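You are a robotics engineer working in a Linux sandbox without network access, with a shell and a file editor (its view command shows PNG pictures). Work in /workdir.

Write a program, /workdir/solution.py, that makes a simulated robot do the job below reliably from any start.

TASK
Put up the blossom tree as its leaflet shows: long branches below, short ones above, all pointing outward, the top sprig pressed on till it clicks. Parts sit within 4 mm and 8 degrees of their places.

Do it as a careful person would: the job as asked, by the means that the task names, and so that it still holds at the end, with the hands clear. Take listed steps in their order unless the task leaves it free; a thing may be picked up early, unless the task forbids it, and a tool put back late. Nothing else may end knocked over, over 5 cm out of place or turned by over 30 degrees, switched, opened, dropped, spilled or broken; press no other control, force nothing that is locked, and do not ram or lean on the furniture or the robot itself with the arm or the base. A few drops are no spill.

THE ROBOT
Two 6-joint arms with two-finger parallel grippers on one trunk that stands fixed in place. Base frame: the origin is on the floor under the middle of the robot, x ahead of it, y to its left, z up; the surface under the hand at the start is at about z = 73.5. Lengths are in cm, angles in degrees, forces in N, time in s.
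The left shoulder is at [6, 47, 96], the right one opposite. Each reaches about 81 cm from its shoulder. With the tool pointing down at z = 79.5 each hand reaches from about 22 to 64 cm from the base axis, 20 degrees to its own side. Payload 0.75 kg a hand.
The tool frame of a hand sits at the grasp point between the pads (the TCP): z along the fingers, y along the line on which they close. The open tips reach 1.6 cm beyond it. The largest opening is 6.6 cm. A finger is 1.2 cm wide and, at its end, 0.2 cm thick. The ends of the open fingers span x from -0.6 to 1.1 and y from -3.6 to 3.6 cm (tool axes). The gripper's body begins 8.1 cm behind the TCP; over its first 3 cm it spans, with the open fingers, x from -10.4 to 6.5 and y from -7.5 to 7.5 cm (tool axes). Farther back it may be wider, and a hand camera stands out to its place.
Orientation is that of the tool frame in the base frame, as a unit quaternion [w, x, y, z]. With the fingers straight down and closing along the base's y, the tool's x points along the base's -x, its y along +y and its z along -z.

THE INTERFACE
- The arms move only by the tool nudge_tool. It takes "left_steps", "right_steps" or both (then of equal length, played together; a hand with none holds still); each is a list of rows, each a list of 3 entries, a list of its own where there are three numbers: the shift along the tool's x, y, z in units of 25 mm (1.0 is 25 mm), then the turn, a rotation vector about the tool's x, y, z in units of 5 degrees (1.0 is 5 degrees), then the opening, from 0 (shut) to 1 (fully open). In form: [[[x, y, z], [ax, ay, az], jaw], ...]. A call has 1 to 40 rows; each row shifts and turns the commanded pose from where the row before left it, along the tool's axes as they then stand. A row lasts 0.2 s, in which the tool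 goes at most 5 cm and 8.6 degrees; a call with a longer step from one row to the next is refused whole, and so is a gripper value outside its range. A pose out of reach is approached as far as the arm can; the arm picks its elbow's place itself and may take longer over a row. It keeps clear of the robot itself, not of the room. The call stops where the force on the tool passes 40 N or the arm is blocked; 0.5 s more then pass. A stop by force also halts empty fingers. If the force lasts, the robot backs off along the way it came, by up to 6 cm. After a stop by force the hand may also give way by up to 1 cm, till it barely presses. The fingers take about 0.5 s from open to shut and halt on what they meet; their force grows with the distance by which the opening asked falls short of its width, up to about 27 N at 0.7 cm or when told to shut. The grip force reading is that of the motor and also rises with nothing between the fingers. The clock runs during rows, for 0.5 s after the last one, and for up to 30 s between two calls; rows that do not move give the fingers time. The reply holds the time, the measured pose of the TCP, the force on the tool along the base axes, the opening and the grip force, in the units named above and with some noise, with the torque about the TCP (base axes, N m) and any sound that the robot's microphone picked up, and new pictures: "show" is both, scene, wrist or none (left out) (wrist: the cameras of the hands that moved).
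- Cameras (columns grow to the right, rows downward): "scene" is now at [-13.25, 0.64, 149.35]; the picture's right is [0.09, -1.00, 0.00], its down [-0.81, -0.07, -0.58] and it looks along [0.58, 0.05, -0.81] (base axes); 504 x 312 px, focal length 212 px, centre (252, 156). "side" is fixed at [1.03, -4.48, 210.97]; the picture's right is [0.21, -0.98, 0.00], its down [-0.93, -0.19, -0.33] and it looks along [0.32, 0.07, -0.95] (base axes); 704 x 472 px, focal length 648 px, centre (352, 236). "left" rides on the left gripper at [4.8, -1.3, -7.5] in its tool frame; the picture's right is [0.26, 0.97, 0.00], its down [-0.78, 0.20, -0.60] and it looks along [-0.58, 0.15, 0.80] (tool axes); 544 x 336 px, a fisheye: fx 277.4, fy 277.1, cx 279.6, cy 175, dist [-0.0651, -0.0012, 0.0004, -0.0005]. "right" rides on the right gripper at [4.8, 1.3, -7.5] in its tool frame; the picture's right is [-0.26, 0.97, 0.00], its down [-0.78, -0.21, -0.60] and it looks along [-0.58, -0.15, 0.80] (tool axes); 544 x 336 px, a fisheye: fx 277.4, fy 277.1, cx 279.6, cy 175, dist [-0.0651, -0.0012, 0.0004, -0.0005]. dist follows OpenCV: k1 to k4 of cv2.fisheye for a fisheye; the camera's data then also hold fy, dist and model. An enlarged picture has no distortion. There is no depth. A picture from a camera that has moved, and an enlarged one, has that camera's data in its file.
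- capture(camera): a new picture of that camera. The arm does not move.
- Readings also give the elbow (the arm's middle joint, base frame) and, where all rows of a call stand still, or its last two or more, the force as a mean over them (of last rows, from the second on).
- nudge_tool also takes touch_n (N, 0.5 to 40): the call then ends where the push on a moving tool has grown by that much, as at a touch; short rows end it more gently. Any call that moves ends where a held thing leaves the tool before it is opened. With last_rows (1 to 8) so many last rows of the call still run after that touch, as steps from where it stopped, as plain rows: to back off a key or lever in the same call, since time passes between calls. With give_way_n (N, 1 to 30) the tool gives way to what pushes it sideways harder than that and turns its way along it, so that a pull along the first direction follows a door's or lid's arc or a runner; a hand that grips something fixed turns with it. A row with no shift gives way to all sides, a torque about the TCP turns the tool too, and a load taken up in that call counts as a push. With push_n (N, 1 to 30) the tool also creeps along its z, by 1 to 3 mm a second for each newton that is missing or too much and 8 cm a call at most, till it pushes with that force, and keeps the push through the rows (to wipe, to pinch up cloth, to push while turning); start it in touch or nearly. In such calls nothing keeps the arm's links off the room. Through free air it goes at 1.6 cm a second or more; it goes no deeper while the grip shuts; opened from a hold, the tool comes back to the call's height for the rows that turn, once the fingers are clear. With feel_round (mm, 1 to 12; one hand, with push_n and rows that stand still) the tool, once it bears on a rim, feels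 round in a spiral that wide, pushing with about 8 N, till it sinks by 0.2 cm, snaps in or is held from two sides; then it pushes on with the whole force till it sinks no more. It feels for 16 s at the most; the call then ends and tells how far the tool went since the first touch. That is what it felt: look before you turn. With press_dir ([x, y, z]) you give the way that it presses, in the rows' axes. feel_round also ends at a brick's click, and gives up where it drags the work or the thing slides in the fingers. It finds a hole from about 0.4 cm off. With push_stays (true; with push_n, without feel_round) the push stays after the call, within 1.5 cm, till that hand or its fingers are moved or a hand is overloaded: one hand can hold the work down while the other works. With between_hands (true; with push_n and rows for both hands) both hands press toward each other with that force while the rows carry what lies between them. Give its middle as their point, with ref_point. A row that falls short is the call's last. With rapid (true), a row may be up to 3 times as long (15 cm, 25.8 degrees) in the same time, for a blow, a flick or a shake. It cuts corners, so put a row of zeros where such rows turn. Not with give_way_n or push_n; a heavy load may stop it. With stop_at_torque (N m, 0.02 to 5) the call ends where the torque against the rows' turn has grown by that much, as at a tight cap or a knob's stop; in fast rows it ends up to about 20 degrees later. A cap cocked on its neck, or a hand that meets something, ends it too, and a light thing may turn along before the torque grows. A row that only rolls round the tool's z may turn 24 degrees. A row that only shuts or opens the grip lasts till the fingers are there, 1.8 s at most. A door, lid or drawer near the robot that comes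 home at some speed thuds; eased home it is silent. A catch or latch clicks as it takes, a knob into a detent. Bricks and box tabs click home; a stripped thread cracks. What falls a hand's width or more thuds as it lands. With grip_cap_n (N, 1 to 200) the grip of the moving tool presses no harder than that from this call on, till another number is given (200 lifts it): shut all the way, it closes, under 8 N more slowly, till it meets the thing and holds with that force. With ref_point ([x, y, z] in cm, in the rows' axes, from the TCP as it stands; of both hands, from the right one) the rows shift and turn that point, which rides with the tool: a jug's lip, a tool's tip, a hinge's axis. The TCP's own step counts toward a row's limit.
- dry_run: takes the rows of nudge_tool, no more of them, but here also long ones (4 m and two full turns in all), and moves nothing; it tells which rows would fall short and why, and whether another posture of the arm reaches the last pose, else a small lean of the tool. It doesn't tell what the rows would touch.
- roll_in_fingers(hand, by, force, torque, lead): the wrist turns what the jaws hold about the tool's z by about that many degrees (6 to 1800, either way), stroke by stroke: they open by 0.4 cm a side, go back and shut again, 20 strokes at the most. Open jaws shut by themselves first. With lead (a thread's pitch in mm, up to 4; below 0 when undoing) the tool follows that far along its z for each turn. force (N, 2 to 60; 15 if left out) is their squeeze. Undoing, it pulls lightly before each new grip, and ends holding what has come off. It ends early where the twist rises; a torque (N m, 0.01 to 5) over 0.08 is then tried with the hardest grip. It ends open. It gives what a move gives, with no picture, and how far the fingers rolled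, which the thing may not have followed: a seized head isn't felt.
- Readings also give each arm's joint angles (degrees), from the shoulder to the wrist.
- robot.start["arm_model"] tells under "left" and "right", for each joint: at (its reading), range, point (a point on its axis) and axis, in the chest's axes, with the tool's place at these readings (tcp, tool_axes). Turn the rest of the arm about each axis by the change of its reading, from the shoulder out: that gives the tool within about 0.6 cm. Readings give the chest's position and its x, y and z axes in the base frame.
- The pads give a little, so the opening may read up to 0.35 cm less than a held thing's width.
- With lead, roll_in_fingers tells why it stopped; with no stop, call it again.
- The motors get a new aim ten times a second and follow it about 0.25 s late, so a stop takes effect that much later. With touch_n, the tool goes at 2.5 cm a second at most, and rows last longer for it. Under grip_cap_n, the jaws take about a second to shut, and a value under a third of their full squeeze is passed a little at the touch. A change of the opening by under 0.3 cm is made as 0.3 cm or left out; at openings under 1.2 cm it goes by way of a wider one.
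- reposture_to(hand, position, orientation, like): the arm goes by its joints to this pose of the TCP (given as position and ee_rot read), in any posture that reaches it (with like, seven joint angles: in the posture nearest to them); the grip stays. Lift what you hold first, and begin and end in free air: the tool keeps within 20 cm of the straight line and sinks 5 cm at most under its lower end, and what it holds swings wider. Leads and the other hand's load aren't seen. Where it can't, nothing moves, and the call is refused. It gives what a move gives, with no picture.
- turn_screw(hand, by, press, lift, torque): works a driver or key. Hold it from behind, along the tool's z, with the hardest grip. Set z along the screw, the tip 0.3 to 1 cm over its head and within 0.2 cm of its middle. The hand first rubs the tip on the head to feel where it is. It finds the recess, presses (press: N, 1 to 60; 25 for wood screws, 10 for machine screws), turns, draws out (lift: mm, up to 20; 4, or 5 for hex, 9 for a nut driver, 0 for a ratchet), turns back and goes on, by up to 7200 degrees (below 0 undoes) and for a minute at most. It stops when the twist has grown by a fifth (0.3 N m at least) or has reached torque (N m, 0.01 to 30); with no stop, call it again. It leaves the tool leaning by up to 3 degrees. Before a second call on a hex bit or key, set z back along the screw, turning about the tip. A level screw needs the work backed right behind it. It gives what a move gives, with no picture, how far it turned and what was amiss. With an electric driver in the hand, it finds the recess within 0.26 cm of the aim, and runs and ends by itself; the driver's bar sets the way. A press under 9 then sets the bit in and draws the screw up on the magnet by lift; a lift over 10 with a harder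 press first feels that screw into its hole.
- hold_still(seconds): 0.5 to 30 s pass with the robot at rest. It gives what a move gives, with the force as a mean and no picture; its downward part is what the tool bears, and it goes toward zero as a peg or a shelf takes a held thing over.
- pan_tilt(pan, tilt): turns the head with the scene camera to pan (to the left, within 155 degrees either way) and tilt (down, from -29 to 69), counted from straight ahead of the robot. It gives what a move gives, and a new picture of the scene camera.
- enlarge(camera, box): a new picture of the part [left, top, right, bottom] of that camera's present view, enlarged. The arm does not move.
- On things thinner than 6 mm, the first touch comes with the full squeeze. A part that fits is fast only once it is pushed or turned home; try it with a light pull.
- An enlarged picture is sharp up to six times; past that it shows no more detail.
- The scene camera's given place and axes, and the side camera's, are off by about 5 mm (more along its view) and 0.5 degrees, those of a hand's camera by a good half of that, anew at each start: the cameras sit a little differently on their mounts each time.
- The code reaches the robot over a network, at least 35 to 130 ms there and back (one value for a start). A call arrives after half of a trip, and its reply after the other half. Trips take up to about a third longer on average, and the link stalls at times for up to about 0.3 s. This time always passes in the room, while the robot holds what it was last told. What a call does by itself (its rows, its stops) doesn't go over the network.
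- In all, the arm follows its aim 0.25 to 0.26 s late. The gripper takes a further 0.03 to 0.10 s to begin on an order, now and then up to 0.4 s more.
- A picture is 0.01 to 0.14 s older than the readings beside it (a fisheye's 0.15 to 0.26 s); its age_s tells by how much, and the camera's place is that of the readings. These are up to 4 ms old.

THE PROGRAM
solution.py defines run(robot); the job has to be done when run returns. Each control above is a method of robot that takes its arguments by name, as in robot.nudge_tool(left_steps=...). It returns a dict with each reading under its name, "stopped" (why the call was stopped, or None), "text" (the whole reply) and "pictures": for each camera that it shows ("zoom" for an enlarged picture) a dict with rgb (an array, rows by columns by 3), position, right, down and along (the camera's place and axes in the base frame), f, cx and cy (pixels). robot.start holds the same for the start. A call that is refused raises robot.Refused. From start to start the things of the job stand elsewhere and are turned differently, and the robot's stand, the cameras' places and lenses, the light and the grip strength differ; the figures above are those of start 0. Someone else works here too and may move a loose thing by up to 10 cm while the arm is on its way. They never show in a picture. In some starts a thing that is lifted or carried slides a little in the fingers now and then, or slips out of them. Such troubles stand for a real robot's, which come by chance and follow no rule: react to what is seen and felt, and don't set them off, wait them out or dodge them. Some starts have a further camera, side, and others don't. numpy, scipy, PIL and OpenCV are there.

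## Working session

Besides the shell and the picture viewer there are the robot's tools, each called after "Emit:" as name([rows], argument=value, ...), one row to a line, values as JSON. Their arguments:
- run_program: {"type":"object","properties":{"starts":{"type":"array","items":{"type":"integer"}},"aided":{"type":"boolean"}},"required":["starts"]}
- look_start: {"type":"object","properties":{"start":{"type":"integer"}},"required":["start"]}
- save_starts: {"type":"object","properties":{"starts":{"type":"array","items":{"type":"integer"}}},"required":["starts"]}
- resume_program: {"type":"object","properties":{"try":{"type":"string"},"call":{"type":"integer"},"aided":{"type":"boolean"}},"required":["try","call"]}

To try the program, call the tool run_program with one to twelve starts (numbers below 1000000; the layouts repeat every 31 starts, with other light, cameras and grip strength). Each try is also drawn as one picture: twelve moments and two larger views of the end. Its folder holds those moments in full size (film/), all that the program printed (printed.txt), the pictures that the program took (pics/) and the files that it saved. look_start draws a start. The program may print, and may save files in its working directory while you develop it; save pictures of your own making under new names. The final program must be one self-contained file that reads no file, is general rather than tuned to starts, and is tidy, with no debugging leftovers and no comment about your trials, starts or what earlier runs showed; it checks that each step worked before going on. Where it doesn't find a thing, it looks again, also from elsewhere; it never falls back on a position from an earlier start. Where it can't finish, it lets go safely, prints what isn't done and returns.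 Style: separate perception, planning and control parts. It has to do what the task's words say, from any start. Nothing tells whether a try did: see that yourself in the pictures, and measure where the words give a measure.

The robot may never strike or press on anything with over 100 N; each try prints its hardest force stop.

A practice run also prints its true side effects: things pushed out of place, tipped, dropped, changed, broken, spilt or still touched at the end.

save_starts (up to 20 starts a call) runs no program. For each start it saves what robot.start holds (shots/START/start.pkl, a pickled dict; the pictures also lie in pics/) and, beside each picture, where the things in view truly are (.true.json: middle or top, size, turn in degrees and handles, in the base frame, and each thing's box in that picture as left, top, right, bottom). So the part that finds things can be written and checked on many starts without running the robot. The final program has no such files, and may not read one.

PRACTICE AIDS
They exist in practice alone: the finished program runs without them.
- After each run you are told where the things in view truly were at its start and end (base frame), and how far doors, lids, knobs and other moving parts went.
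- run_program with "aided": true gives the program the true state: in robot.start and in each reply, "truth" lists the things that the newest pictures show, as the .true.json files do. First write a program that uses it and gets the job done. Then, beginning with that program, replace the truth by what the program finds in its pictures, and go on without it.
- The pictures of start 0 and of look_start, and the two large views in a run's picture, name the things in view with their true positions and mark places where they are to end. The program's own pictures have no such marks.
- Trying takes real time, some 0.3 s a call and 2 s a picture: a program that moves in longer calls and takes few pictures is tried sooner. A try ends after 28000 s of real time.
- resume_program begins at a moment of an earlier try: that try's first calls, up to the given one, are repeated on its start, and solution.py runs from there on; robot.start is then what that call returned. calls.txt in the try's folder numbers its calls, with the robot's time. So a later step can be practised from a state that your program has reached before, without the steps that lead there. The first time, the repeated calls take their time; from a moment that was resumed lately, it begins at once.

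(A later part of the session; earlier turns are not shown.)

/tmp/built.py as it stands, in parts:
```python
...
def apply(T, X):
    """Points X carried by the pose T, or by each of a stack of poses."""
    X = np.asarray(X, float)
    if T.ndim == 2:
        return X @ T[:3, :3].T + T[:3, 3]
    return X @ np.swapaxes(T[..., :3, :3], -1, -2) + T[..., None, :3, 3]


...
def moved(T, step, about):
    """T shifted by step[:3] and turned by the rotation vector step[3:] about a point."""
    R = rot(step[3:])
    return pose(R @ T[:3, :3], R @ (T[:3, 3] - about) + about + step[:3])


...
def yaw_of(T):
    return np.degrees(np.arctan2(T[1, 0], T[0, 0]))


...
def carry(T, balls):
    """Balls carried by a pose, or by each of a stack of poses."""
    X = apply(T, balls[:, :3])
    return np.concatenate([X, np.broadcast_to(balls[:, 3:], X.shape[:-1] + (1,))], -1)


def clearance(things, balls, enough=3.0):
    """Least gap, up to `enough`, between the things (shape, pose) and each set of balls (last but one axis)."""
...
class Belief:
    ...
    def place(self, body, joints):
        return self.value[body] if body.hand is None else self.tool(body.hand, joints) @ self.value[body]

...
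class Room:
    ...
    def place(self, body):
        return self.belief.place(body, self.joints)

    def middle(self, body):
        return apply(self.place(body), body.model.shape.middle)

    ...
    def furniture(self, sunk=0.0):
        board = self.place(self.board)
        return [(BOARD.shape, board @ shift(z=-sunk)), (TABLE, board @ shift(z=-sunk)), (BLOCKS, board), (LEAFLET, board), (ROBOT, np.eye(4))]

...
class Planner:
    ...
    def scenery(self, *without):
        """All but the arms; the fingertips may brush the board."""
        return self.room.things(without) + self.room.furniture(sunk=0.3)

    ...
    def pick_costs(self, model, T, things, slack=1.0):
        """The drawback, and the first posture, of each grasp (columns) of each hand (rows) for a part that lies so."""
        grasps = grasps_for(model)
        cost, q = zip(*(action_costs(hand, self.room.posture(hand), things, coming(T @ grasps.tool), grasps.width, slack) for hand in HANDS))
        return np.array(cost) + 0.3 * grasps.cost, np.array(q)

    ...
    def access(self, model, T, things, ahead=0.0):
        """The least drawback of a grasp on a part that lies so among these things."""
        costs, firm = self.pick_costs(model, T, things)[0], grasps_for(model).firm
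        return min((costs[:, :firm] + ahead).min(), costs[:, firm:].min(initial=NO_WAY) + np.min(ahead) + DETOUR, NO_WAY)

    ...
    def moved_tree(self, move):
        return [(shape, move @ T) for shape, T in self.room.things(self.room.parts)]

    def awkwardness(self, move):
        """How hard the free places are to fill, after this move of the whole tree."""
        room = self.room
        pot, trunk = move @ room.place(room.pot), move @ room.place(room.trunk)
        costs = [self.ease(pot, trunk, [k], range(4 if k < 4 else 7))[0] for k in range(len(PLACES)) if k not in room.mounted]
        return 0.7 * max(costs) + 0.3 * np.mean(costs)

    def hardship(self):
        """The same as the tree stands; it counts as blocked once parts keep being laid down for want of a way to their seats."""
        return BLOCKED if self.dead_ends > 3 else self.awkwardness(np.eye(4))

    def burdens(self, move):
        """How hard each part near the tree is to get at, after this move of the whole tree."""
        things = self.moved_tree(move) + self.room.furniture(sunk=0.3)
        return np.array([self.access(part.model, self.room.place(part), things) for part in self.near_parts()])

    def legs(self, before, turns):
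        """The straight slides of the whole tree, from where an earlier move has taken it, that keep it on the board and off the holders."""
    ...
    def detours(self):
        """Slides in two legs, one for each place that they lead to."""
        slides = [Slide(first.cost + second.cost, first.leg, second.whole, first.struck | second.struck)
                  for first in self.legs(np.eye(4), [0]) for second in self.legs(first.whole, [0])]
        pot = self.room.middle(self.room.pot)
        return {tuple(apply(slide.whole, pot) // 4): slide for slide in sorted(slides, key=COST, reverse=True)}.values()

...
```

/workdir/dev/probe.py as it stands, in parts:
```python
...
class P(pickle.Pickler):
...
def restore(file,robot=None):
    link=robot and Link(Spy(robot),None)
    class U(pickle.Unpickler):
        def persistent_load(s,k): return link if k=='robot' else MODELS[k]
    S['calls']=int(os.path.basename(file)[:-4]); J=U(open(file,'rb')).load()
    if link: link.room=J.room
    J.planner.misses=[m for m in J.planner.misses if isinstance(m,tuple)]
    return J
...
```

```bash
cd /workdir && cat src/l_plan.py
```

```text
from operator import attrgetter
from k_control import *

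HAND_OVER, DETOUR, NO_WAY, AWKWARD, BLOCKED, BURIED = 3.0, 12.0, 36.0, 6.0, 15.0, 9.0
LIFT, HOVER, POKE, MOST_SLIDES, MOST_POKES = 3.0, 1.2, 4.0, 5, 12
COST = attrgetter("cost")


def strain(q, slack=0.0):
    """Drawback of working in these postures; infinite near a limit or with a straight wrist."""
    margin = np.degrees(np.concatenate([np.minimum(q - JOINT_LOW, JOINT_HIGH - q), np.abs(q[..., 4:5]) - np.radians(5)], -1))
    cost = (1.5 * np.square(np.maximum(1 - margin / 18, 0)) + 2 * np.maximum(2.5 - margin, 0)).sum(-1)
    return np.where(margin.min(-1) < 2.5 - 2 * slack, np.inf, cost)


def action_costs(hand, now, things, tools, widths, slack=0.0):
    """For rows of tool poses to go through, with the fingers opened for a width and shut at the last: the drawback and the first posture."""
    q = np.moveaxis(inverse(hand, tools), -2, 1)
    cost = strain(q, slack).max(-1) + np.where(np.ptp(q, axis=2).max(-1) > 0.7, np.inf, travel(now, q[:, :, 0]) / 250)
    q, cost = q[np.arange(len(q)), cost.argmin(1)], cost.min(1)
    gap, least = np.ones(len(q)), 0.15 - 0.2 * slack
    for width in np.unique(widths):
        reach, opened, shut = Reach(hand, things, width + PLAY), padded(width + PLAY), padded(width)
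        for moment, balls in [*enumerate([opened] * tools.shape[1]), (-1, shut[shut[:, 2] > -7])]:
            rows = np.flatnonzero((widths == width) & (gap > least) & np.isfinite(cost))
            if len(rows):
                gap[rows] = np.minimum(gap[rows], clearance(things, carry(tools[rows, moment], balls), 1.0))
                if moment in (0, tools.shape[1] - 1):
                    gap[rows] = np.minimum(gap[rows], reach.arm_gap(q[rows, moment], 1.5) - 0.3)
    return np.where(gap > least, cost + 2.5 * (1 - gap) ** 2 + 25 * np.maximum(0.15 - gap, 0), np.inf), q[:, 0]


def coming(tools):
    """The tool poses of a grasp: backed off, half way, lifted, and at the thing."""
    return np.stack([tools @ shift(z=-BACK), tools @ shift(z=-BACK / 2), shift(z=LIFT) @ tools, tools], 1)


def leaving(tools, high):
    """The tool poses of a release: that high over the place, half way, backed off, half way, and at the place."""
    return np.stack([shift(z=high) @ tools, shift(z=high / 2) @ tools, tools @ shift(z=-BACK), tools @ shift(z=-BACK / 2), tools], 1)


def tree(trunk, filled):
    """Shapes and poses of a trunk with these places filled."""
    return [(TRUNK.shape, trunk)] + [(PLACES[index][0].shape, trunk @ PLACES[index][1]) for index in filled]


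def pushed(model, T, point, stroke):
    """Where a lying part ends when this point of it is pushed along a level stroke."""
    balls = carry(T, model.shape.balls)
    levers, weights = np.r_[balls[:, :3], [point]] * [1, 1, 0], balls[:, 3] ** 2
    levers -= np.average(levers[:-1], 0, weights)
    squares = np.square(levers).sum(1)
    return moved(T, np.r_[stroke, np.cross(levers[-1], stroke) / (np.average(squares[:-1], 0, weights) + squares[-1])], point)


class Pick(NamedTuple):
    """A way to get at a thing; with a stroke, the fingers don't grip it but push it, to where it is expected to end."""
    cost: float
    body: Body = None
    hand: str = None
    grasp: Grasp = None
    posture: np.ndarray = None
    stroke: np.ndarray = None
    end: np.ndarray = None


class Slide(NamedTuple):
    """A move of the whole tree over the board, its first straight leg, and the loose parts in its way."""
    cost: float
    leg: np.ndarray
    whole: np.ndarray
    struck: set


NO_SLIDE = Slide(0.0, np.eye(4), np.eye(4), set())


class Planner:
    """Chooses parts, grasps, hand-overs and seats, each by the least drawback."""

    def __init__(self, room):
        self.room, self.misses, self.dead_ends = room, [], 0
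        self.slide, self.slides_left, self.pokes_left = NO_SLIDE, MOST_SLIDES, MOST_POKES

    def scenery(self, *without):
        """All but the arms; the fingertips may brush the board."""
        return self.room.things(without) + self.room.furniture(sunk=0.3)

    def all_puts(self, model, things, seat, slack=0.0):
        """The drawback of each firm grasp (columns) of each hand (rows) for setting a part on its seat."""
        grasps = grasps_for(model)
        tools, widths = leaving(seat @ grasps.tool[:grasps.firm], DEPTH[model.name] + HOVER), grasps.width[:grasps.firm]
        own = np.where(on_peg(model, grasps.point), np.inf, grasps.cost)[:grasps.firm]
        return np.array([action_costs(hand, self.room.posture(hand), things, tools, widths, slack)[0] for hand in HANDS]) + own

    def ease(self, pot, trunk, places, filled):
        """The least drawback of filling each of these places of a tree that stands so."""
        things = [(POT.shape, pot)] + self.room.furniture()
        return np.array([min(self.all_puts(PLACES[index][0], things + tree(trunk, set(filled) - {index}), trunk @ PLACES[index][1]).min(), BLOCKED)
                         for index in places])

    def seats(self, model):
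        """Where the next part of this kind may go: the drawback, and the pose in its host's frame."""
        room, pot = self.room, self.room.place(self.room.pot)
        if model is TRUNK:
            costs = np.array([self.ease(pot, pot @ seat, range(4, 8), range(7)).sum() for seat in TRUNK_SEATS])
            return list(zip(0.5 * (costs - costs.min()), TRUNK_SEATS))
        if model is SPRIG:
            return [(0.0, PLACES[-1][1] @ turn(2, angle)) for angle in range(0, 360, 5)]
        free, trunk = [k for k, place in enumerate(PLACES) if place[0] is model and k not in room.mounted], room.place(room.trunk)
        loss = self.ease(pot, trunk, free, [*room.mounted, *free]) - self.ease(pot, trunk, free, room.mounted)
        return [(loss.max() - own, PLACES[k][1]) for own, k in zip(loss, free)]

    def outlook(self, model, seats, without):
        """The drawback still to come, with hand-overs, once a hand (rows) has a part with a firm grasp (columns)."""
        grasps, things, host = grasps_for(model), self.scenery(*without), self.room.place(self.room.host(model))
        ahead = np.min([drawback + risk + self.all_puts(model, things, host @ seat, slack)
                        for drawback, seat in seats for slack, risk in ((0.0, 0.0), (0.7, AWKWARD))], 0)
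        for _ in range(3):
            ahead = np.minimum(ahead, HAND_OVER + 0.5 * grasps.cost[:grasps.firm] + (grasps.pairs + ahead[::-1, None]).min(-1))
        return ahead

    def pick_costs(self, model, T, things, slack=1.0):
        """The drawback, and the first posture, of each grasp (columns) of each hand (rows) for a part that lies so."""
        grasps = grasps_for(model)
        cost, q = zip(*(action_costs(hand, self.room.posture(hand), things, coming(T @ grasps.tool), grasps.width, slack) for hand in HANDS))
        return np.array(cost) + 0.3 * grasps.cost, np.array(q)

    def missed(self, body):
        """The grasp sites of the picks that have been begun, and not finished, where this thing is."""
        return [site for spot, site in self.misses if norm(spot - self.room.middle(body)) < 3]

    def best_pick(self, bodies, ahead=None, slack=1.0):
        """The best way to take one of the bodies; a grasp with no way onward serves to lay it down anew."""
        picks = [Pick(np.inf)]
        for body in bodies:
            grasps, T, things = grasps_for(body.model), self.room.place(body), self.scenery(body)
            cost, q = self.pick_costs(body.model, T, things, slack)
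            cost[:, :grasps.firm] += 2 * DETOUR if ahead is None else np.minimum(ahead, 2 * DETOUR)
            cost[:, grasps.firm:] += 2 * DETOUR
            if self.room.plugged(body):
                levers, straight_wrist = np.linalg.norm(grasps.point[:, :2], axis=1), np.maximum(1 - np.abs(q[..., 4]) / 0.45, 0)
                cost += 0.8 * levers + 20 * (levers > 0.5) * straight_wrist
            cost += 4 * (self.room.gap(body.model, shift(z=LIFT) @ T, [body]) < -0.3)
            missed = self.missed(body)
            cost += RANDOM.uniform(1, 3, cost.shape) * len(missed) + DETOUR * np.maximum((grasps.site[:, None] == missed).sum(1) - 1, 0)
            side, k = np.unravel_index(cost.argmin(), cost.shape)
            picks.append(Pick(cost[side, k], body, HANDS[side], grasps.each[k], q[side, k]))
        return min(picks, key=COST)

    def firm_pick(self, body):
        pick = self.best_pick([body], 0.0)
        if not pick.body or pick.grasp.rough:
            raise Setback(f"the {body.model.name} can't be got at")
        return pick

    def grown(self, model):
        """The tree as it will stand once all parts of this kind are on it."""
        room = self.room
        trunk = room.place(room.trunk) if room.planted else room.place(room.pot) @ TRUNK_SEATS[0]
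        return tree(trunk, range({TRUNK: 0, LONG: 4}.get(model, 7)))

    def access(self, model, T, things, ahead=0.0):
        """The least drawback of a grasp on a part that lies so among these things."""
        costs, firm = self.pick_costs(model, T, things)[0], grasps_for(model).firm
        return min((costs[:, :firm] + ahead).min(), costs[:, firm:].min(initial=NO_WAY) + np.min(ahead) + DETOUR, NO_WAY)

    def near_parts(self):
        room = self.room
        return [part for part in room.loose() if part.sure and norm((room.middle(part) - room.middle(room.pot))[:2]) < 28]

    def endangered(self, model):
        """The loose parts that will be hard to get at once all parts of this kind are on the tree."""
        room, grown, near = self.room, self.grown(model), self.near_parts()
        losses = [np.ptp([self.access(part.model, room.place(part), self.scenery(part) + more) for more in ([], grown)]) for part in near]
        return [near[k] for k in np.argsort(losses)[::-1] if losses[k] > 2.5]

    def next_pick(self):
        """What to take next, and whether it is only to be moved aside."""
        room, model = self.room, self.room.due()
        if pick := room.planted and self.plan_slide() or self.plan_poke():
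            return pick, True
        due = [room.trunk] if model is TRUNK else [part for part in room.loose() if part.sure and part.model is model]
        endangered = self.endangered(model)
        urgent = [part for part in endangered if part in due][:1]
        for part in endangered:
            if part not in urgent and (pick := self.best_pick([part])).body:
                return pick, True
        ahead = self.outlook(model, self.seats(model), due * (model is TRUNK))
        for bodies in (urgent, due):
            if (pick := self.best_pick(bodies, ahead)).body:
                return pick, False
        for body in due:
            for part in room.loose():
                if part is not body and part.sure and self.hinders(part, body) and (pick := self.best_pick([part])).body:
                    return pick, True
        return self.best_pick(due, ahead, slack=1.5 + 0.5 * RANDOM.random()), False

    def hinders(self, part, body):
        return np.isfinite(self.pick_costs(body.model, self.room.place(body), self.scenery(body, part))[0]).any()

    def moved_tree(self, move):
        return [(shape, move @ T) for shape, T in self.room.things(self.room.parts)]

    def awkwardness(self, move):
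        """How hard the free places are to fill, after this move of the whole tree."""
        room = self.room
        pot, trunk = move @ room.place(room.pot), move @ room.place(room.trunk)
        costs = [self.ease(pot, trunk, [k], range(4 if k < 4 else 7))[0] for k in range(len(PLACES)) if k not in room.mounted]
        return 0.7 * max(costs) + 0.3 * np.mean(costs)

    def hardship(self):
        """The same as the tree stands; it counts as blocked once parts keep being laid down for want of a way to their seats."""
        return BLOCKED if self.dead_ends > 3 else self.awkwardness(np.eye(4))

    def burdens(self, move):
        """How hard each part near the tree is to get at, after this move of the whole tree."""
        things = self.moved_tree(move) + self.room.furniture(sunk=0.3)
        return np.array([self.access(part.model, self.room.place(part), things) for part in self.near_parts()])

    def legs(self, before, turns):
        """The straight slides of the whole tree, from where an earlier move has taken it, that keep it on the board and off the holders."""
        room = self.room
        pot, board = before @ room.place(room.pot), room.place(room.board)
        balls = np.concatenate([carry(T, shape.balls) for shape, T in self.moved_tree(before)])

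        def clear(gaps):
            return (gaps >= np.minimum(gaps[0] + np.linspace(-0.1, 0.6, len(gaps)), 0.6)).all()

        for far, heading, yaw in grid((4.4, 8, 12), range(60, 301, 30), turns):
            step = np.r_[spin(2, np.radians(heading)) @ [far, 0, 0], 0, 0, np.radians(yaw)]
            moves = np.array([moved(np.eye(4), t * step, pot[:3, 3]) for t in np.linspace(0, 1, 8)])
            swept, inside = carry(moves, balls), (BOARD_HALF - np.abs((inv(board) @ moves @ pot)[:, :2, 3])).min(1)
            if clear(clearance(room.furniture()[2:], swept)) and inside.min() > min(inside[0] - 0.5, 6):
                struck = {part for part in room.loose() if not clear(clearance([(part.model.shape, room.place(part))], swept))}
                yield Slide(0.25 * far + 0.01 * abs(yaw), moves[-1], moves[-1] @ before, struck)

    def detours(self):
        """Slides in two legs, one for each place that they lead to."""
        slides = [Slide(first.cost + second.cost, first.leg, second.whole, first.struck | second.struck)
                  for first in self.legs(np.eye(4), [0]) for second in self.legs(first.whole, [0])]
        pot = self.room.middle(self.room.pot)
        return {tuple(apply(slide.whole, pot) // 4): slide for slide in sorted(slides, key=COST, reverse=True)}.values()

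    def gainful(self, slides):
        """Of these slides, best first, those that are worth their trouble; they also count the parts that they would bury as struck."""
        now, burdens, near, options = self.hardship(), self.burdens(np.eye(4)), self.near_parts(), []
        buried = burdens == NO_WAY
        for slide in slides:
            relief, after = now - self.awkwardness(slide.whole), self.burdens(slide.whole)
            hindering = slide.struck | {part for part, loss in zip(near, after - burdens) if loss > 2.5}
            gain = (relief if now >= AWKWARD else min(relief, 0)) + BURIED * (after[buried] < NO_WAY).sum() - slide.cost - 0.7 * len(hindering)
            if gain > 0 and not any(part in slide.struck for part, lost in zip(near, buried) if lost):
                options.append(slide._replace(cost=-gain, struck=hindering))
        return sorted(options, key=COST)

    def plan_slide(self):
        """If the tree stands too far off, or buries a part: a pick of its trunk to slide it by, or of a part in the way of that."""
        room, self.slide = self.room, NO_SLIDE
        if not self.slides_left or self.hardship() < AWKWARD and NO_WAY not in self.burdens(np.eye(4)):
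            return None
        trunk, grasps = room.place(room.trunk), grasps_for(TRUNK)
        cost, q = self.pick_costs(TRUNK, trunk, self.scenery(room.trunk))
        for slide in self.gainful(self.legs(np.eye(4), (-20, 0, 20))) or self.gainful(self.detours()):
            things = [thing for thing in self.moved_tree(slide.leg) if thing[0] is not TRUNK.shape] + room.furniture()
            total = cost + self.pick_costs(TRUNK, slide.leg @ trunk, things)[0] + 0.5 * grasps.point[:, 2]
            side, k = np.unravel_index(total.argmin(), total.shape)
            pick = self.best_pick(slide.struck) if slide.struck else Pick(total[side, k], room.trunk, HANDS[side], grasps.each[k], q[side, k])
            if np.isfinite(total[side, k]) and pick.body:
                self.slide = slide
                return pick
        return None

    def strokes(self, body, count=40000):
        """Ways to set the fingertips down beside a lying part and draw them through it, easiest first."""
        room, T, tools = self.room, self.room.place(body), all_turns()[all_turns()[:, 2, 2] < -0.55]
        balls, fingertips = carry(T, body.model.shape.balls), carry(tools, gripper(PLAY).balls[gripper(PLAY).balls[:, 2] > 0])
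        floor = (balls[:, 2] - balls[:, 3]).min() - room.floor_gap(body.model, T[None])[0]
        tools[:, :3, 3] = -1.6 * tools[:, :3, 2]
        tools[:, 2, 3] = floor + 0.45 - (fingertips[..., 2] - fingertips[..., 3]).min(-1)
        tools, targets = RANDOM.choice(tools, count), RANDOM.choice(balls[balls[:, 2] < balls[:, 2].min() + 1.2], count)
        headings, runs = spin(2, RANDOM.uniform(0, 2 * np.pi, count))[..., 0], targets[:, 3:] + RANDOM.uniform(1, 4, (count, 1))
        tools[:, :2, 3] += (targets[:, :3] - runs * headings)[:, :2]
        strokes, picks = (runs + POKE - 1) * headings, []
        for hand in HANDS:
            rows = np.flatnonzero(in_range(inverse(hand, tools)).any(1))[:4000]
            swept = np.stack([tools[rows]] * 4 + [tools[rows] @ shift(z=-BACK)], 1)
            swept[:, :, :3, 3] += np.array([0, 0.33, 0.67, 1, 1])[:, None] * strokes[rows, None]
            (come, postures), (sweep, _) = (action_costs(hand, room.posture(hand), things, poses, np.zeros(len(rows)), 1.0)
                                            for things, poses in ((self.scenery(), coming(tools[rows])), (self.scenery(body), swept)))
            picks += [Pick(cost, body, hand, Grasp(inv(T) @ tools[k], 0.0, apply(inv(T) @ tools[k], UP)), q, strokes[k],
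                           pushed(body.model, T, targets[k, :3], POKE * headings[k]))
                      for k, cost, q in zip(rows, come + sweep, postures) if np.isfinite(cost)]
        return sorted(picks, key=COST)

    def plight(self, part, end):
        """Drawback of pushing a part to a pose: for being far off, near the board's edge or near other things, and for running into them."""
        room, start, shape = self.room, self.room.place(part), part.model.shape
        gaps = clearance(room.things([part]) + room.furniture()[2:], carry(np.array([start, blend(start, end, 0.5), end]), shape.balls))
        far = min(norm(end[:3, 3] - shoulder) for shoulder in SHOULDER.values())
        beyond = (np.abs(apply(inv(room.place(room.board)) @ end, shape.middle)[:2]) - BOARD_HALF).max()
        return max(far - 55, 0) + 2 * max(beyond + 5, 0) - gaps[2] + NO_WAY * (gaps.min() < min(gaps[0], 0) - 0.2)

    def best_poke(self, part, things):
        picks = [pick._replace(cost=0.3 * pick.cost + self.plight(part, pick.end)) for pick in self.strokes(part)[:600]]
        picks = [pick._replace(cost=pick.cost + 0.5 * self.access(part.model, pick.end, things)) for pick in sorted(picks, key=COST)[:40]]
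        return min(picks, key=COST, default=Pick(np.inf))

    def plan_poke(self):
        """If a part lies where it can't be gripped, or keeps being missed: a push that leaves it better placed."""
        room, things = self.room, self.moved_tree(np.eye(4)) + self.room.furniture(sunk=0.3)
        for part in room.loose() if self.pokes_left else ():
            if part.sure and not room.plugged(part) and (len(self.missed(part)) > 3 or self.access(part.model, room.place(part), things) == NO_WAY):
                if (pick := self.best_poke(part, things)).cost < self.plight(part, room.place(part)) + 0.5 * NO_WAY:
                    return pick
        return None

    def best_put(self, body, seats):
        """For a part as it is held: the drawback, the seat, and the posture over it."""
        room, (drawbacks, poses) = self.room, map(np.array, zip(*seats))
        tools = room.place(room.host(body.model)) @ poses @ inv(room.belief.value[body])
        cost, q = action_costs(body.hand, room.posture(body.hand), self.scenery(body), leaving(tools, DEPTH[body.model.name] + HOVER),
                               np.full(len(seats), body.grasp.width), slack=1.0)
        cost += drawbacks + body.failures * RANDOM.uniform(0, 3, len(cost))
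        return cost.min(), poses[cost.argmin()], q[cost.argmin()]

    def takes(self, body, ahead):
        """The drawback of each firm grasp with which the other hand could take the part over."""
        grasps, hold = grasps_for(body.model), inv(self.room.belief.value[body])
        onward = ahead[HANDS.index(OTHER[body.hand])]
        cost = HAND_OVER + grasps.beside(hold, body.grasp.width, np.isfinite(onward) & grasps.apart_from(apply(hold, [0, 0, 0.9]))) + onward
        return cost + body.failures * RANDOM.uniform(0, 1.5, len(cost))

    def meeting(self, body, grasp):
        """Postures, over the board and low, in which one hand offers the part and the other comes up to it."""
        room, giver, taker = self.room, body.hand, OTHER[body.hand]
        board, things, T = room.place(room.board), self.scenery(body), np.tile(all_turns(), (4, 1, 1))
        spots = RANDOM.uniform([-30, -24, 9], [0, 24, 36], (len(T), 3))
        T[:, :3, 3] = apply(board, spots) - apply(T, [body.model.shape.middle])[:, 0]
        giving, taking = T @ inv(room.belief.value[body]), T @ grasp.tool
        cost = 0.05 * spots[:, 2] + 0.12 * np.maximum(-22 - spots[:, 0], 0)
        for hand, tools in ((giver, giving), (taker, taking)):
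            q = inverse(hand, tools)
            cost = cost + (strain(q) + travel(room.posture(hand), q) / 150).min(1)
        order = np.argsort(cost)[:min(800, np.isfinite(cost).sum())]
        order = order[clearance(things, carry(T[order], body.model.shape.balls)) > SAFE_GAP + 0.5] if len(order) else order
        if not len(order):
            return None
        backed = [np.stack([tools[order] @ shift(z=-back) for back in backs], 1) for tools, backs in ((giving, (0, BACK)), (taking, (BACK, 0)))]
        (give, offered), (take, poised) = (action_costs(hand, room.posture(hand), things, tools, np.full(len(order), width))
                                           for hand, tools, width in zip((giver, taker), backed, (body.grasp.width, grasp.width)))
        total = cost[order] + give + take
        for k in np.argsort(total)[:min(20, np.isfinite(total).sum())]:
            gaps = [Reach(hand, things + [(arm_shape(OTHER[hand], other), np.eye(4))], 2).gap(q)
                    for hand, q, other in ((giver, offered[k], poised[k]), (taker, poised[k], offered[k]))]
            if min(gaps) > 1.5:
                return offered[k], poised[k]
        return None

    def open_spots(self, body):
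        """Ways to lay a held part flat on the board, clear of the rest: drawbacks, its poses, and the postures over them."""
        room, model, hand = self.room, body.model, body.hand
        balls = carry(all_turns(), model.shape.balls)
        lowest = (balls[..., 2] - balls[..., 3]).min(-1)
        weight = np.average(balls[..., 2], -1, model.shape.balls[:, 3] ** 2) - lowest
        turns = RANDOM.integers(len(weight), size=12000)
        T, cost = all_turns()[turns], 3 * (weight - weight.min())[turns]
        T[:, :2, 3] = RANDOM.uniform([-28, -25], [8, 25], (len(T), 2)) - apply(T, [model.shape.middle])[:, 0, :2]
        T[:, 2, 3] = 0.1 - lowest[turns]
        on_board = (np.abs(apply(T, model.shape.balls[:, :3])[..., :2]) < np.array(BOARD_HALF) - 1.5).all((1, 2))
        T, others = room.place(room.board) @ T, room.things([body]) + room.furniture()[2:]
        cost += np.where(on_board, 0, np.inf) + strain(inverse(hand, T @ inv(room.belief.value[body]))).min(1)
        if room.known(room.pot):
            pots = apply(np.array([self.slide.leg, self.slide.whole]), [room.middle(room.pot)])[:, 0, :2]
            cost += 0.4 * np.maximum(22 - np.linalg.norm(apply(T, [model.shape.middle])[..., :2] - pots, axis=-1).min(1), 0)
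        T, cost = T[np.argsort(cost)[:1500]], np.sort(cost)[:1500]
        gap = clearance(others, carry(T, model.shape.balls))
        action, q = action_costs(hand, room.posture(hand), self.scenery(body), leaving(T @ inv(room.belief.value[body]), LIFT),
                                 np.full(len(T), body.grasp.width), slack=0.5)
        cost += action + np.where(gap > 0.7, 3 - gap, np.inf)
        if not np.isfinite(cost).any():
            raise Setback(f"there is no room to lay the {model.name} down")
        return cost, T, q

    def waiting_place(self, body):
        """A posture over an open spot, if possible where the other hand's camera can come."""
        cost, T, q = self.open_spots(body)
        return q[(cost + 0.1 * np.abs(T[:, 1, 3]) + RANDOM.uniform(0, 2, len(cost))).argmin()]

    def resting_place(self, body):
        """The posture over an open spot from which the part is easily taken on its way again."""
        room, model, (cost, T, q) = self.room, body.model, self.open_spots(body)
        if not (room.known(room.pot) and room.known(room.trunk)):
            return q[cost.argmin()]
        ahead = self.outlook(model, self.seats(model), [body]) if model is room.due() else 0.0
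        things = self.scenery(body) + [(shape, self.slide.whole @ T) for shape, T in self.grown(SPRIG) if model is not TRUNK]
        tried = np.argsort(cost + RANDOM.uniform(0, 5, len(cost)))[:min(30, np.isfinite(cost).sum())]
        return q[min(tried, key=lambda k: cost[k] + self.access(model, T[k], things, ahead))]
```

View /workdir/runs/058_start415/film.png

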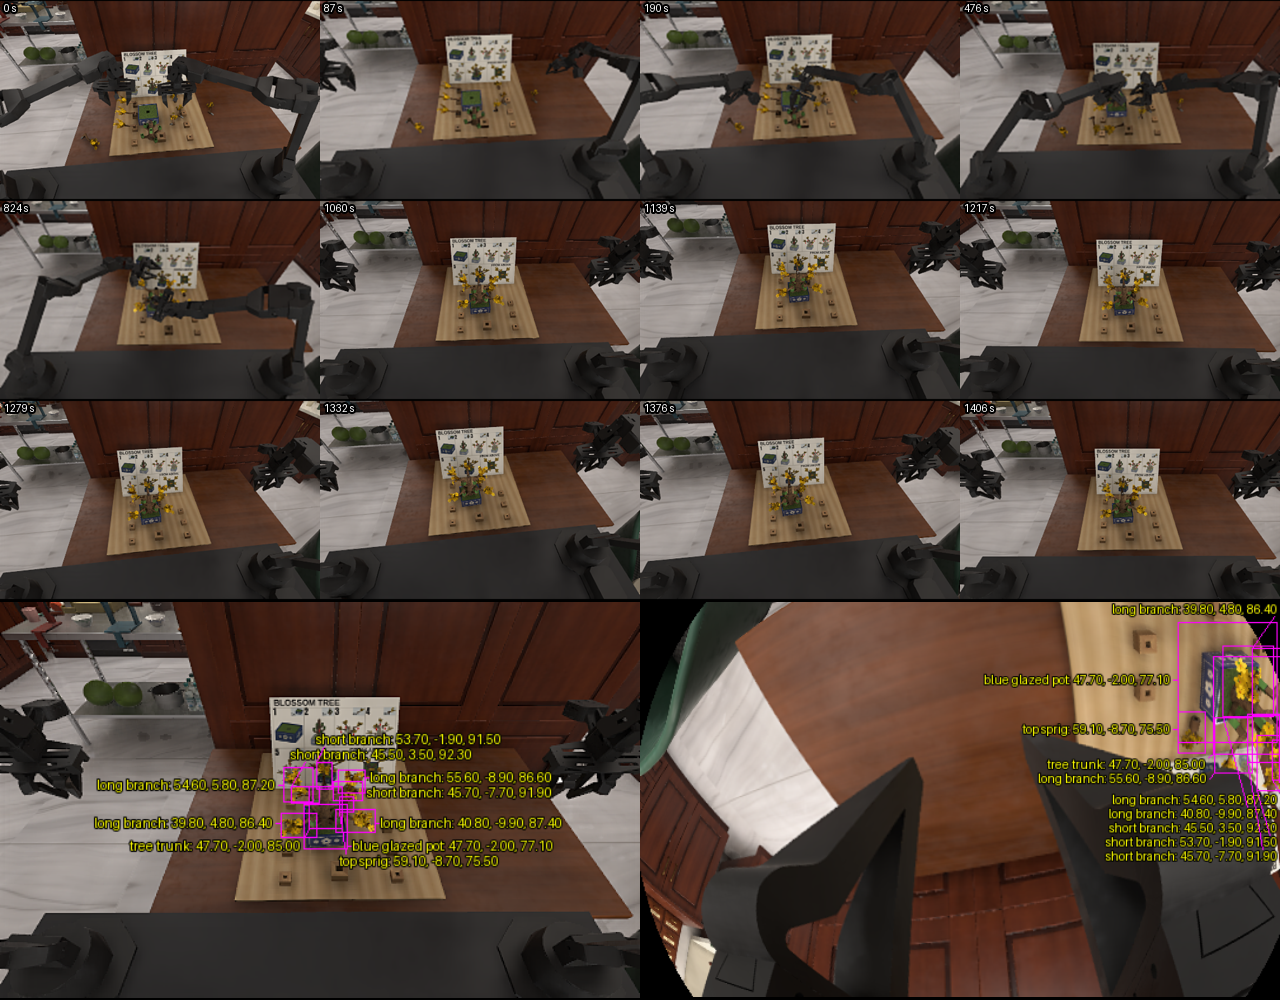

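```bash
cd /workdir && sed -n 413,446p runs/058_start415/log.txt | cut -c1-200; ls runs/058_start415/ck | sort -n | tr '\n' ' '; cat > dev/q.py <<'EOF'
from p1 import *
import probe
for ck in (542,556):
    J=probe.restore(f'runs/058_start415/ck/{ck}.pkl'); R,P=J.room,J.planner
    if ck==542:
        s=R.parts[0]; J2=probe.restore(f'runs/058_start415/ck/556.pkl'); R.belief.value[s]=J2.room.place(J2.room.parts[0]); s.sure=True
    s=R.parts[0]
    print(ck,'pot',R.middle(R.pot),yaw_of(R.place(R.pot)),'sprig',R.middle(s),R.place(s)[:3,2],'board',R.place(R.board)[:3,3],P.slides_left,'hard',P.hardship(),'burden',P.burdens(np.eye(4)))
    print(' free access',P.access(SPRIG,R.place(s),R.furniture(sunk=.3)))
    t=time.time(); L=list(P.legs(np.eye(4),(-20,0,20)))
    for sl in L: print('  leg',(apply(sl.whole,R.middle(R.pot))-R.middle(R.pot))[:2],round(yaw_of(sl.whole)),len(sl.struck),'%.1f'%P.awkwardness(sl.whole),P.burdens(sl.whole))
    D=list(P.detours()); print('  detours',len(D),[( (apply(sl.whole,R.middle(R.pot))-R.middle(R.pot))[:2].round().tolist(),P.burdens(sl.whole).round().tolist(),round(sl.cost,1)) for sl in D])
    print('  trunk picks',np.sort(P.pick_costs(TRUNK,R.place(R.trunk),P.scenery(R.trunk))[0].ravel())[:5],time.time()-t)
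EOF
dev/py dev/q.py
```

```text
[522 964s] ---- step sprig cpu 110
[522 964s] seats [0. 0. 0. 0.]
[522 964s] pick_up sprig right site0 cost 24.9
[522 964s]  anchor right [ 0.    0.05 -0.11  0.   -0.04  0.15]
[525 979s]  obs r:sp 0/14 -> sprig LOST
[525 979s]  obs r:sp 5/6 -> sprig 5.58cm 4.8d 
[525 979s]  SETBACK the sprig has moved
[525 979s] stand_clear
[525 979s]  retreat left
[525 979s]  retreat right
[525 979s]  park right
[526 985s]  park left
[528 996s] survey
[538 997s]  obs s:po 83/95 -> pot 0.02cm 0.1d 
[538 997s]  obs s:tr 72/99 -> trunk 0.04cm 0.2d 
[538 997s]  parts sp[59 -9]/93? sure 0 of 1
[538 997s] ---- step sprig cpu 119
[538 997s] inspect sprig
[542 1008s]  parts sp[60 -9]/92 sure 1 of 1
[542 1008s] slide_tree trunk right site0 cost 18.3 
[542 1008s]  anchor right [ 0.07 -0.06  0.13  0.07 -0.09  0.03]
[545 1020s]  obs r:tr 61/95 -> trunk 0.06cm 0.4d 
[546 1022s]  settle 0.16 0.4d -> 0.16 0.4d in 0
[547 1024s]  slide come_up [-0.11 -0.02 -0.01] 0.2d F [-7.7, -7.2, -0.4]
[548 1027s]  shut right 2.16 9.6
[549 1028s]  shut right 2.12 31.9
[550 1031s]  slide slide_tree [ 0.72 -1.75  0.24] 1.5d F [8.5, 13.4, 0.6]
[551 1034s]  slide slide_tree [ 0.88 -2.62  0.37] 2.4d F [-6.7, 1.6, 0.7]
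[554 1040s]  slide let_go [-0.38 -0.17  0.33] 0.3d F [7.1, 7.2, -0.9]
[556 1040s]  obs r:tr 62/91 s:tr 68/90 r:po 35/52 s:po 83/94 -> trunk 0.30cm 1.7d  pot 0.30cm 0.7d 
[556 1040s] ---- step sprig cpu 127
[556 1040s] seats [0. 0. 0. 0.]
[556 1040s] SETBACK no sprig can be got at
[556 1040s] stand_clear
14.pkl 86.pkl 109.pkl 135.pkl 161.pkl 189.pkl 208.pkl 231.pkl 241.pkl 269.pkl 279.pkl 296.pkl 320.pkl 330.pkl 345.pkl 361.pkl 386.pkl 396.pkl 423.pkl 434.pkl 450.pkl 473.pkl 483.pkl 498.pkl 522.pkl 538.pkl 556.pkl 568.pkl 578.pkl 588.pkl 598.pkl 608.pkl 618.pkl 628.pkl 638.pkl 648.pkl 658.pkl 668.pkl 678.pkl 688.pkl 698.pkl 708.pkl 718.pkl 728.pkl 738.pkl 748.pkl 758.pkl 768.pkl 778.pkl 788.pkl 798.pkl 808.pkl 818.pkl 828.pkl Traceback (most recent call last):
  File "/workdir/dev/q.py", line 4, in <module>
    J=probe.restore(f'runs/058_start415/ck/{ck}.pkl'); R,P=J.room,J.planner
  File "/workdir/dev/probe.py", line 143, in restore
    S['calls']=int(os.path.basename(file)[:-4]); J=U(open(file,'rb')).load()
                                                     ~~~~^^^^^^^^^^^
FileNotFoundError: [Errno 2] No such file or directory: 'runs/058_start415/ck/542.pkl'
```

```bash
cd /workdir && sed -i 's/for ck in (542,556)/for ck in (538,556)/; s/if ck==542/if ck==538/' dev/q.py && dev/py dev/q.py
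```

```text
538 pot [48.84  0.84 77.08] 1.245357657180842 sprig [59.59 -8.82 75.56] [ 1.   -0.03 -0.04] board [56.84 -5.7  74.39] 5 hard 0.7072766955398835 burden [36.]
 free access 1.100142898720712
  leg [-3.81 -2.2 ] -20 0 0.7 [36.]
  leg [-3.81 -2.2 ] 0 0 0.7 [36.]
  leg [-3.81 -2.2 ] 20 0 0.7 [36.]
  leg [-2.2  -3.81] -20 0 0.7 [36.]
  leg [-2.2  -3.81] 0 0 0.7 [36.]
  leg [-2.2  -3.81] 20 0 0.6 [36.]
  leg [ 0.  -4.4] -20 0 0.7 [36.]
  leg [ 0.  -4.4] 0 0 0.7 [36.]
  leg [-0.  -4.4] 20 0 0.6 [36.]
  leg [ 2.2  -3.81] -20 1 0.7 [36.]
  leg [ 2.2  -3.81] 0 1 0.7 [36.]
  leg [ 2.2  -3.81] 20 0 0.6 [36.]
  leg [-6.93 -4.  ] 0 0 0.7 [36.]
  leg [-4.   -6.93] -20 0 0.7 [36.]
  leg [-4.   -6.93] 0 0 0.7 [36.]
  leg [-4.   -6.93] 20 0 0.6 [36.]
  leg [ 0. -8.] -20 0 0.7 [36.]
  leg [ 0. -8.] 0 0 0.7 [36.]
  leg [-0. -8.] 20 1 0.6 [36.]
  leg [ 4.   -6.93] -20 1 0.7 [36.]
  leg [ 4.   -6.93] 0 1 0.7 [36.]
  leg [ 4.   -6.93] 20 1 0.6 [36.]
  leg [ -6.   -10.39] -20 0 0.7 [36.]
  leg [ -6.   -10.39] 0 0 0.6 [36.]
  leg [  0. -12.] -20 1 0.7 [36.]
  leg [  0. -12.] 0 0 0.6 [36.]
  leg [ -0. -12.] 20 1 0.7 [36.]
  leg [  6.   -10.39] -20 1 0.7 [36.]
  leg [  6.   -10.39] 0 1 0.6 [36.]
  leg [  6.   -10.39] 20 1 0.7 [36.]
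  detours 19 [([4.0, -3.0], [36.0], np.float64(3.1)), ([-7.0, -4.0], [36.0], np.float64(2.2)), ([-2.0, -4.0], [36.0], np.float64(2.2)), ([-6.0, -11.0], [36.0], np.float64(3.1)), ([-6.0, -13.0], [36.0], np.float64(5.0)), ([4.0, -8.0], [36.0], np.float64(2.2)), ([0.0, -5.0], [36.0], np.float64(3.1)), ([-2.0, -6.0], [36.0], np.float64(2.2)), ([-2.0, -12.0], [36.0], np.float64(3.1)), ([2.0, -11.0], [36.0], np.float64(3.1)), ([8.0, -14.0], [36.0], np.float64(4.0)), ([-6.0, -6.0], [36.0], np.float64(2.2)), ([2.0, -8.0], [36.0], np.float64(2.2)), ([8.0, -7.0], [36.0], np.float64(4.1)), ([0.0, -14.0], [36.0], np.float64(4.0)), ([-7.0, -0.0], [36.0], np.float64(3.1)), ([6.0, -11.0], [36.0], np.float64(3.1)), ([-2.0, -1.0], [36.0], np.float64(2.2)), ([2.0, -1.0], [36.0], np.float64(2.2))]
  trunk picks [5.75 6.52  inf  inf  inf] 2.5037574768066406
556 pot [48.06 -1.98 77.08] 4.392615928532527 sprig [59.59 -8.82 75.56] [ 1.   -0.03 -0.04] board [56.84 -5.7  74.39] 4 hard 0.47287927807094265 burden [36.]
 free access 0.8775265131662745
  leg [-3.81  2.2 ] 0 0 0.5 [36.]
  leg [-4.4  0. ] -20 0 0.5 [36.]
  leg [-4.4  0. ] 0 0 0.5 [36.]
  leg [-4.4  0. ] 20 0 0.5 [36.]
  leg [-3.81 -2.2 ] -20 0 0.5 [36.]
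  leg [-3.81 -2.2 ] 0 0 0.5 [36.]
  leg [-3.81 -2.2 ] 20 0 0.5 [36.]
  leg [-2.2  -3.81] -20 0 0.5 [36.]
  leg [-2.2  -3.81] 0 0 0.5 [36.]
  leg [-2.2  -3.81] 20 0 0.5 [36.]
  leg [-0.  -4.4] -20 0 0.5 [36.]
  leg [ 0.  -4.4] 0 0 0.5 [36.]
  leg [ 0.  -4.4] 20 1 0.5 [36.]
  leg [ 2.2  -3.81] -20 1 0.5 [36.]
  leg [ 2.2  -3.81] 0 1 0.5 [36.]
  leg [ 2.2  -3.81] 20 1 0.5 [36.]
  leg [-4.   -6.93] -20 0 0.5 [36.]
  leg [-4.   -6.93] 0 0 0.5 [36.]
  leg [-4.   -6.93] 20 0 0.5 [36.]
  leg [-0. -8.] -20 0 0.5 [36.]
  leg [ 0. -8.] 0 0 0.5 [36.]
  leg [ 0. -8.] 20 0 0.5 [36.]
  leg [ 4.   -6.93] -20 1 0.5 [36.]
  leg [ 4.   -6.93] 0 1 0.5 [36.]
  leg [ 4.   -6.93] 20 1 0.6 [36.]
  leg [ -6.   -10.39] -20 0 0.5 [36.]
  leg [  6.   -10.39] -20 1 0.5 [36.]
  leg [  6.   -10.39] 0 1 0.5 [36.]
  leg [  6.   -10.39] 20 1 0.8 [36.]
  detours 20 [([4.0, 0.0], [36.0], np.float64(2.2)), ([0.0, 0.0], [36.0], np.float64(2.2)), ([-4.0, -4.0], [36.0], np.float64(2.2)), ([6.0, 2.0], [6.0], np.float64(5.0)), ([-6.0, 2.0], [36.0], np.float64(5.0)), ([4.0, -3.0], [36.0], np.float64(3.1)), ([0.0, -5.0], [36.0], np.float64(3.1)), ([-2.0, -8.0], [36.0], np.float64(2.2)), ([-4.0, -10.0], [36.0], np.float64(3.1)), ([2.0, -8.0], [36.0], np.float64(2.2)), ([2.0, -11.0], [36.0], np.float64(3.1)), ([8.0, -7.0], [36.0], np.float64(4.1)), ([-2.0, -2.0], [36.0], np.float64(2.2)), ([8.0, 0.0], [36.0], np.float64(4.0)), ([-2.0, -6.0], [36.0], np.float64(2.2)), ([-4.0, -8.0], [36.0], np.float64(2.2)), ([-6.0, -2.0], [36.0], np.float64(2.2)), ([6.0, -11.0], [36.0], np.float64(3.1)), ([-4.0, 2.0], [36.0], np.float64(2.2)), ([4.0, -8.0], [36.0], np.float64(2.2))]
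  trunk picks [5.29 6.24 7.46 7.79  inf] 2.277284860610962
```

```bash
cd /workdir && cat > dev/q.py <<'EOF'
from p1 import *
import probe
J=probe.restore(f'runs/058_start415/ck/538.pkl'); R,P=J.room,J.planner
s=R.parts[0]; J2=probe.restore(f'runs/058_start415/ck/556.pkl'); R.belief.value[s]=J2.room.place(J2.room.parts[0]); s.sure=True
pot=R.place(R.pot); balls=np.concatenate([carry(T, shape.balls) for shape, T in P.moved_tree(np.eye(4))])
t=time.time()
for yaw in (-45,-30,-15,0,15,30):
    print('yaw',yaw,' dy=',list(range(6,-15,-2)))
    for dx in range(8,-11,-2):
        row=[]
        for dy in range(6,-15,-2):
            M=moved(np.eye(4),np.r_[dx,dy,0,0,0,np.radians(yaw)],pot[:3,3]); b=carry(M,balls)
            g=clearance(R.furniture()[2:],b); g2=clearance([(SPRIG.shape,R.place(s))],b)
            row.append('  #' if g<0.3 else '  s' if g2<0.3 else '%3.0f'%P.burdens(M)[0])
        print('%3d'%dx,' '.join(row).replace('36',' .'))
print(time.time()-t); print(HOLDERS)
EOF
dev/py dev/q.py
```

```text
yaw -45  dy= [6, 4, 2, 0, -2, -4, -6, -8, -10, -12, -14]
  8   #   #   #   #   #   #   #   #   #   #   #
  6   #   #   #   #   #   #   #   #   #   #   #
  4   #   #   #   #   .   s   s   s   s   s   s
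  2   #   #   #   #   #   .   s   s   s   s   #
  0   #   #   #   #   #   .   .   s   s   .   #
 -2   #   #   #   #   .   .   .   .   .   .   #
 -4   #   #   #   8   .   .   .   .   .   .   .
 -6   #   #   #   #   6   #   #   #   #   .   #
 -8   #   #   #   #   #   #   #   #   #   #   #
-10   #   #   #   #   #   #   #   #   #   #   #
yaw -30  dy= [6, 4, 2, 0, -2, -4, -6, -8, -10, -12, -14]
  8   #   #   #   #   #   #   #   #   #   #   #
  6   #   #   #   #   #   #   #   #   #   #   #
  4   #   #   #   #   .   s   s   s   s   s   s
  2   #   #   #   #   .   .   .   s   s   s   s
  0   #   #   #   #   .   .   .   .   s   s   #
 -2   #   #   #   .   .   .   .   .   .   .   #
 -4   #   #   #   #   .   .   .   .   .   .   #
 -6   #   #   #   #   #   #   #   #   .   .   .
 -8   #   #   #   #   #   #   #   #   #   .   #
-10   #   #   #   #   #   #   #   #   #   #   #
yaw -15  dy= [6, 4, 2, 0, -2, -4, -6, -8, -10, -12, -14]
  8   #   #   #   #   #   #   #   #   #   #   #
  6   #   #   #   #   s   s   s   s   s   s   s
  4   #   #   #   #   s   s   s   s   s   s   s
  2   #   #   #   #   .   .   s   s   s   s   s
  0   #   #   #   .   .   .   .   .   .   .   #
 -2   #   #   #   .   .   .   .   .   .   .   #
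 -4   #   #   #   #   .   .   .   .   .   .   #
 -6   #   #   #   #   .   .   .   .   .   .   #
 -8   #   #   #   #   #   #   #   #   #   #   .
-10   #   #   #   #   #   #   #   #   #   #   #
yaw 0  dy= [6, 4, 2, 0, -2, -4, -6, -8, -10, -12, -14]
  8   #   #   #   6   s   s   s   s   s   s   s
  6   #   #   #   6   s   s   s   s   s   s   s
  4   #   #   #   6   .   s   s   s   s   s   s
  2   #   #   #   .   .   s   s   s   s   s   s
  0   #   #   #   .   .   .   .   .   .   .   .
 -2   #   #   #   .   .   .   .   .   .   .   .
 -4   #   #   #   .   .   .   .   .   .   .   .
 -6   #   #   #   .   .   .   .   .   .   .   .
 -8   #   #   #   #   #   #   #   #   #   #   #
-10   #   #   #   #   #   #   #   #   #   #   #
yaw 15  dy= [6, 4, 2, 0, -2, -4, -6, -8, -10, -12, -14]
  8   #   #   #   #   #   #   #   #   #   #   #
  6   #   #   #   #   .   s   s   s   s   s   s
  4   #   #   #   6   .   s   s   s   s   s   #
  2   #   #   #   6   6   .   s   s   s   s   #
  0   #   #   #   #   .   .   s   .   .   .   #
 -2   #   #   #   #   .   .   .   .   .   .   .
 -4   #   #   #   #   .   .   .   .   .   .   #
 -6   #   #   #   .   .   .   .   .   #   #   #
 -8   #   #   #   #   #   #   #   #   #   #   #
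-10   #   #   #   #   #   #   #   #   #   #   #
yaw 30  dy= [6, 4, 2, 0, -2, -4, -6, -8, -10, -12, -14]
  8   #   #   #   #   #   #   #   #   #   #   #
  6   #   #   #   #   #   #   #   #   #   #   #
  4   #   #   #   .   .   s   s   s   s   s   #
  2   #   #   #   #   .   .   s   s   s   s   #
  0   #   #   #   #   .   .   .   s   s   .   #
 -2   #   #   #   #   8   .   .   .   .   .   #
 -4   #   #   #   #   .   .   .   .   .   .   #
 -6   #   #   #   6   .   .   #   #   #   .   #
 -8   #   #   #   #   #   #   #   #   #   #   #
-10   #   #   #   #   #   #   #   #   #   #   #
2.4768192768096924
[(-25.6, 14.5, 1.52, 2.2), (-16.400000000000002, 14.5, 1.52, 2.2), (-7.200000000000003, 14.5, 1.52, 2.2), (1.9999999999999964, 14.5, 1.52, 2.2), (-25.1, -15.5, 1.52, 2.2), (-16.6, -15.5, 1.52, 2.2), (-8.100000000000001, -15.5, 1.52, 2.2), (-23.65, 0, 2.27, 2.9)]
```

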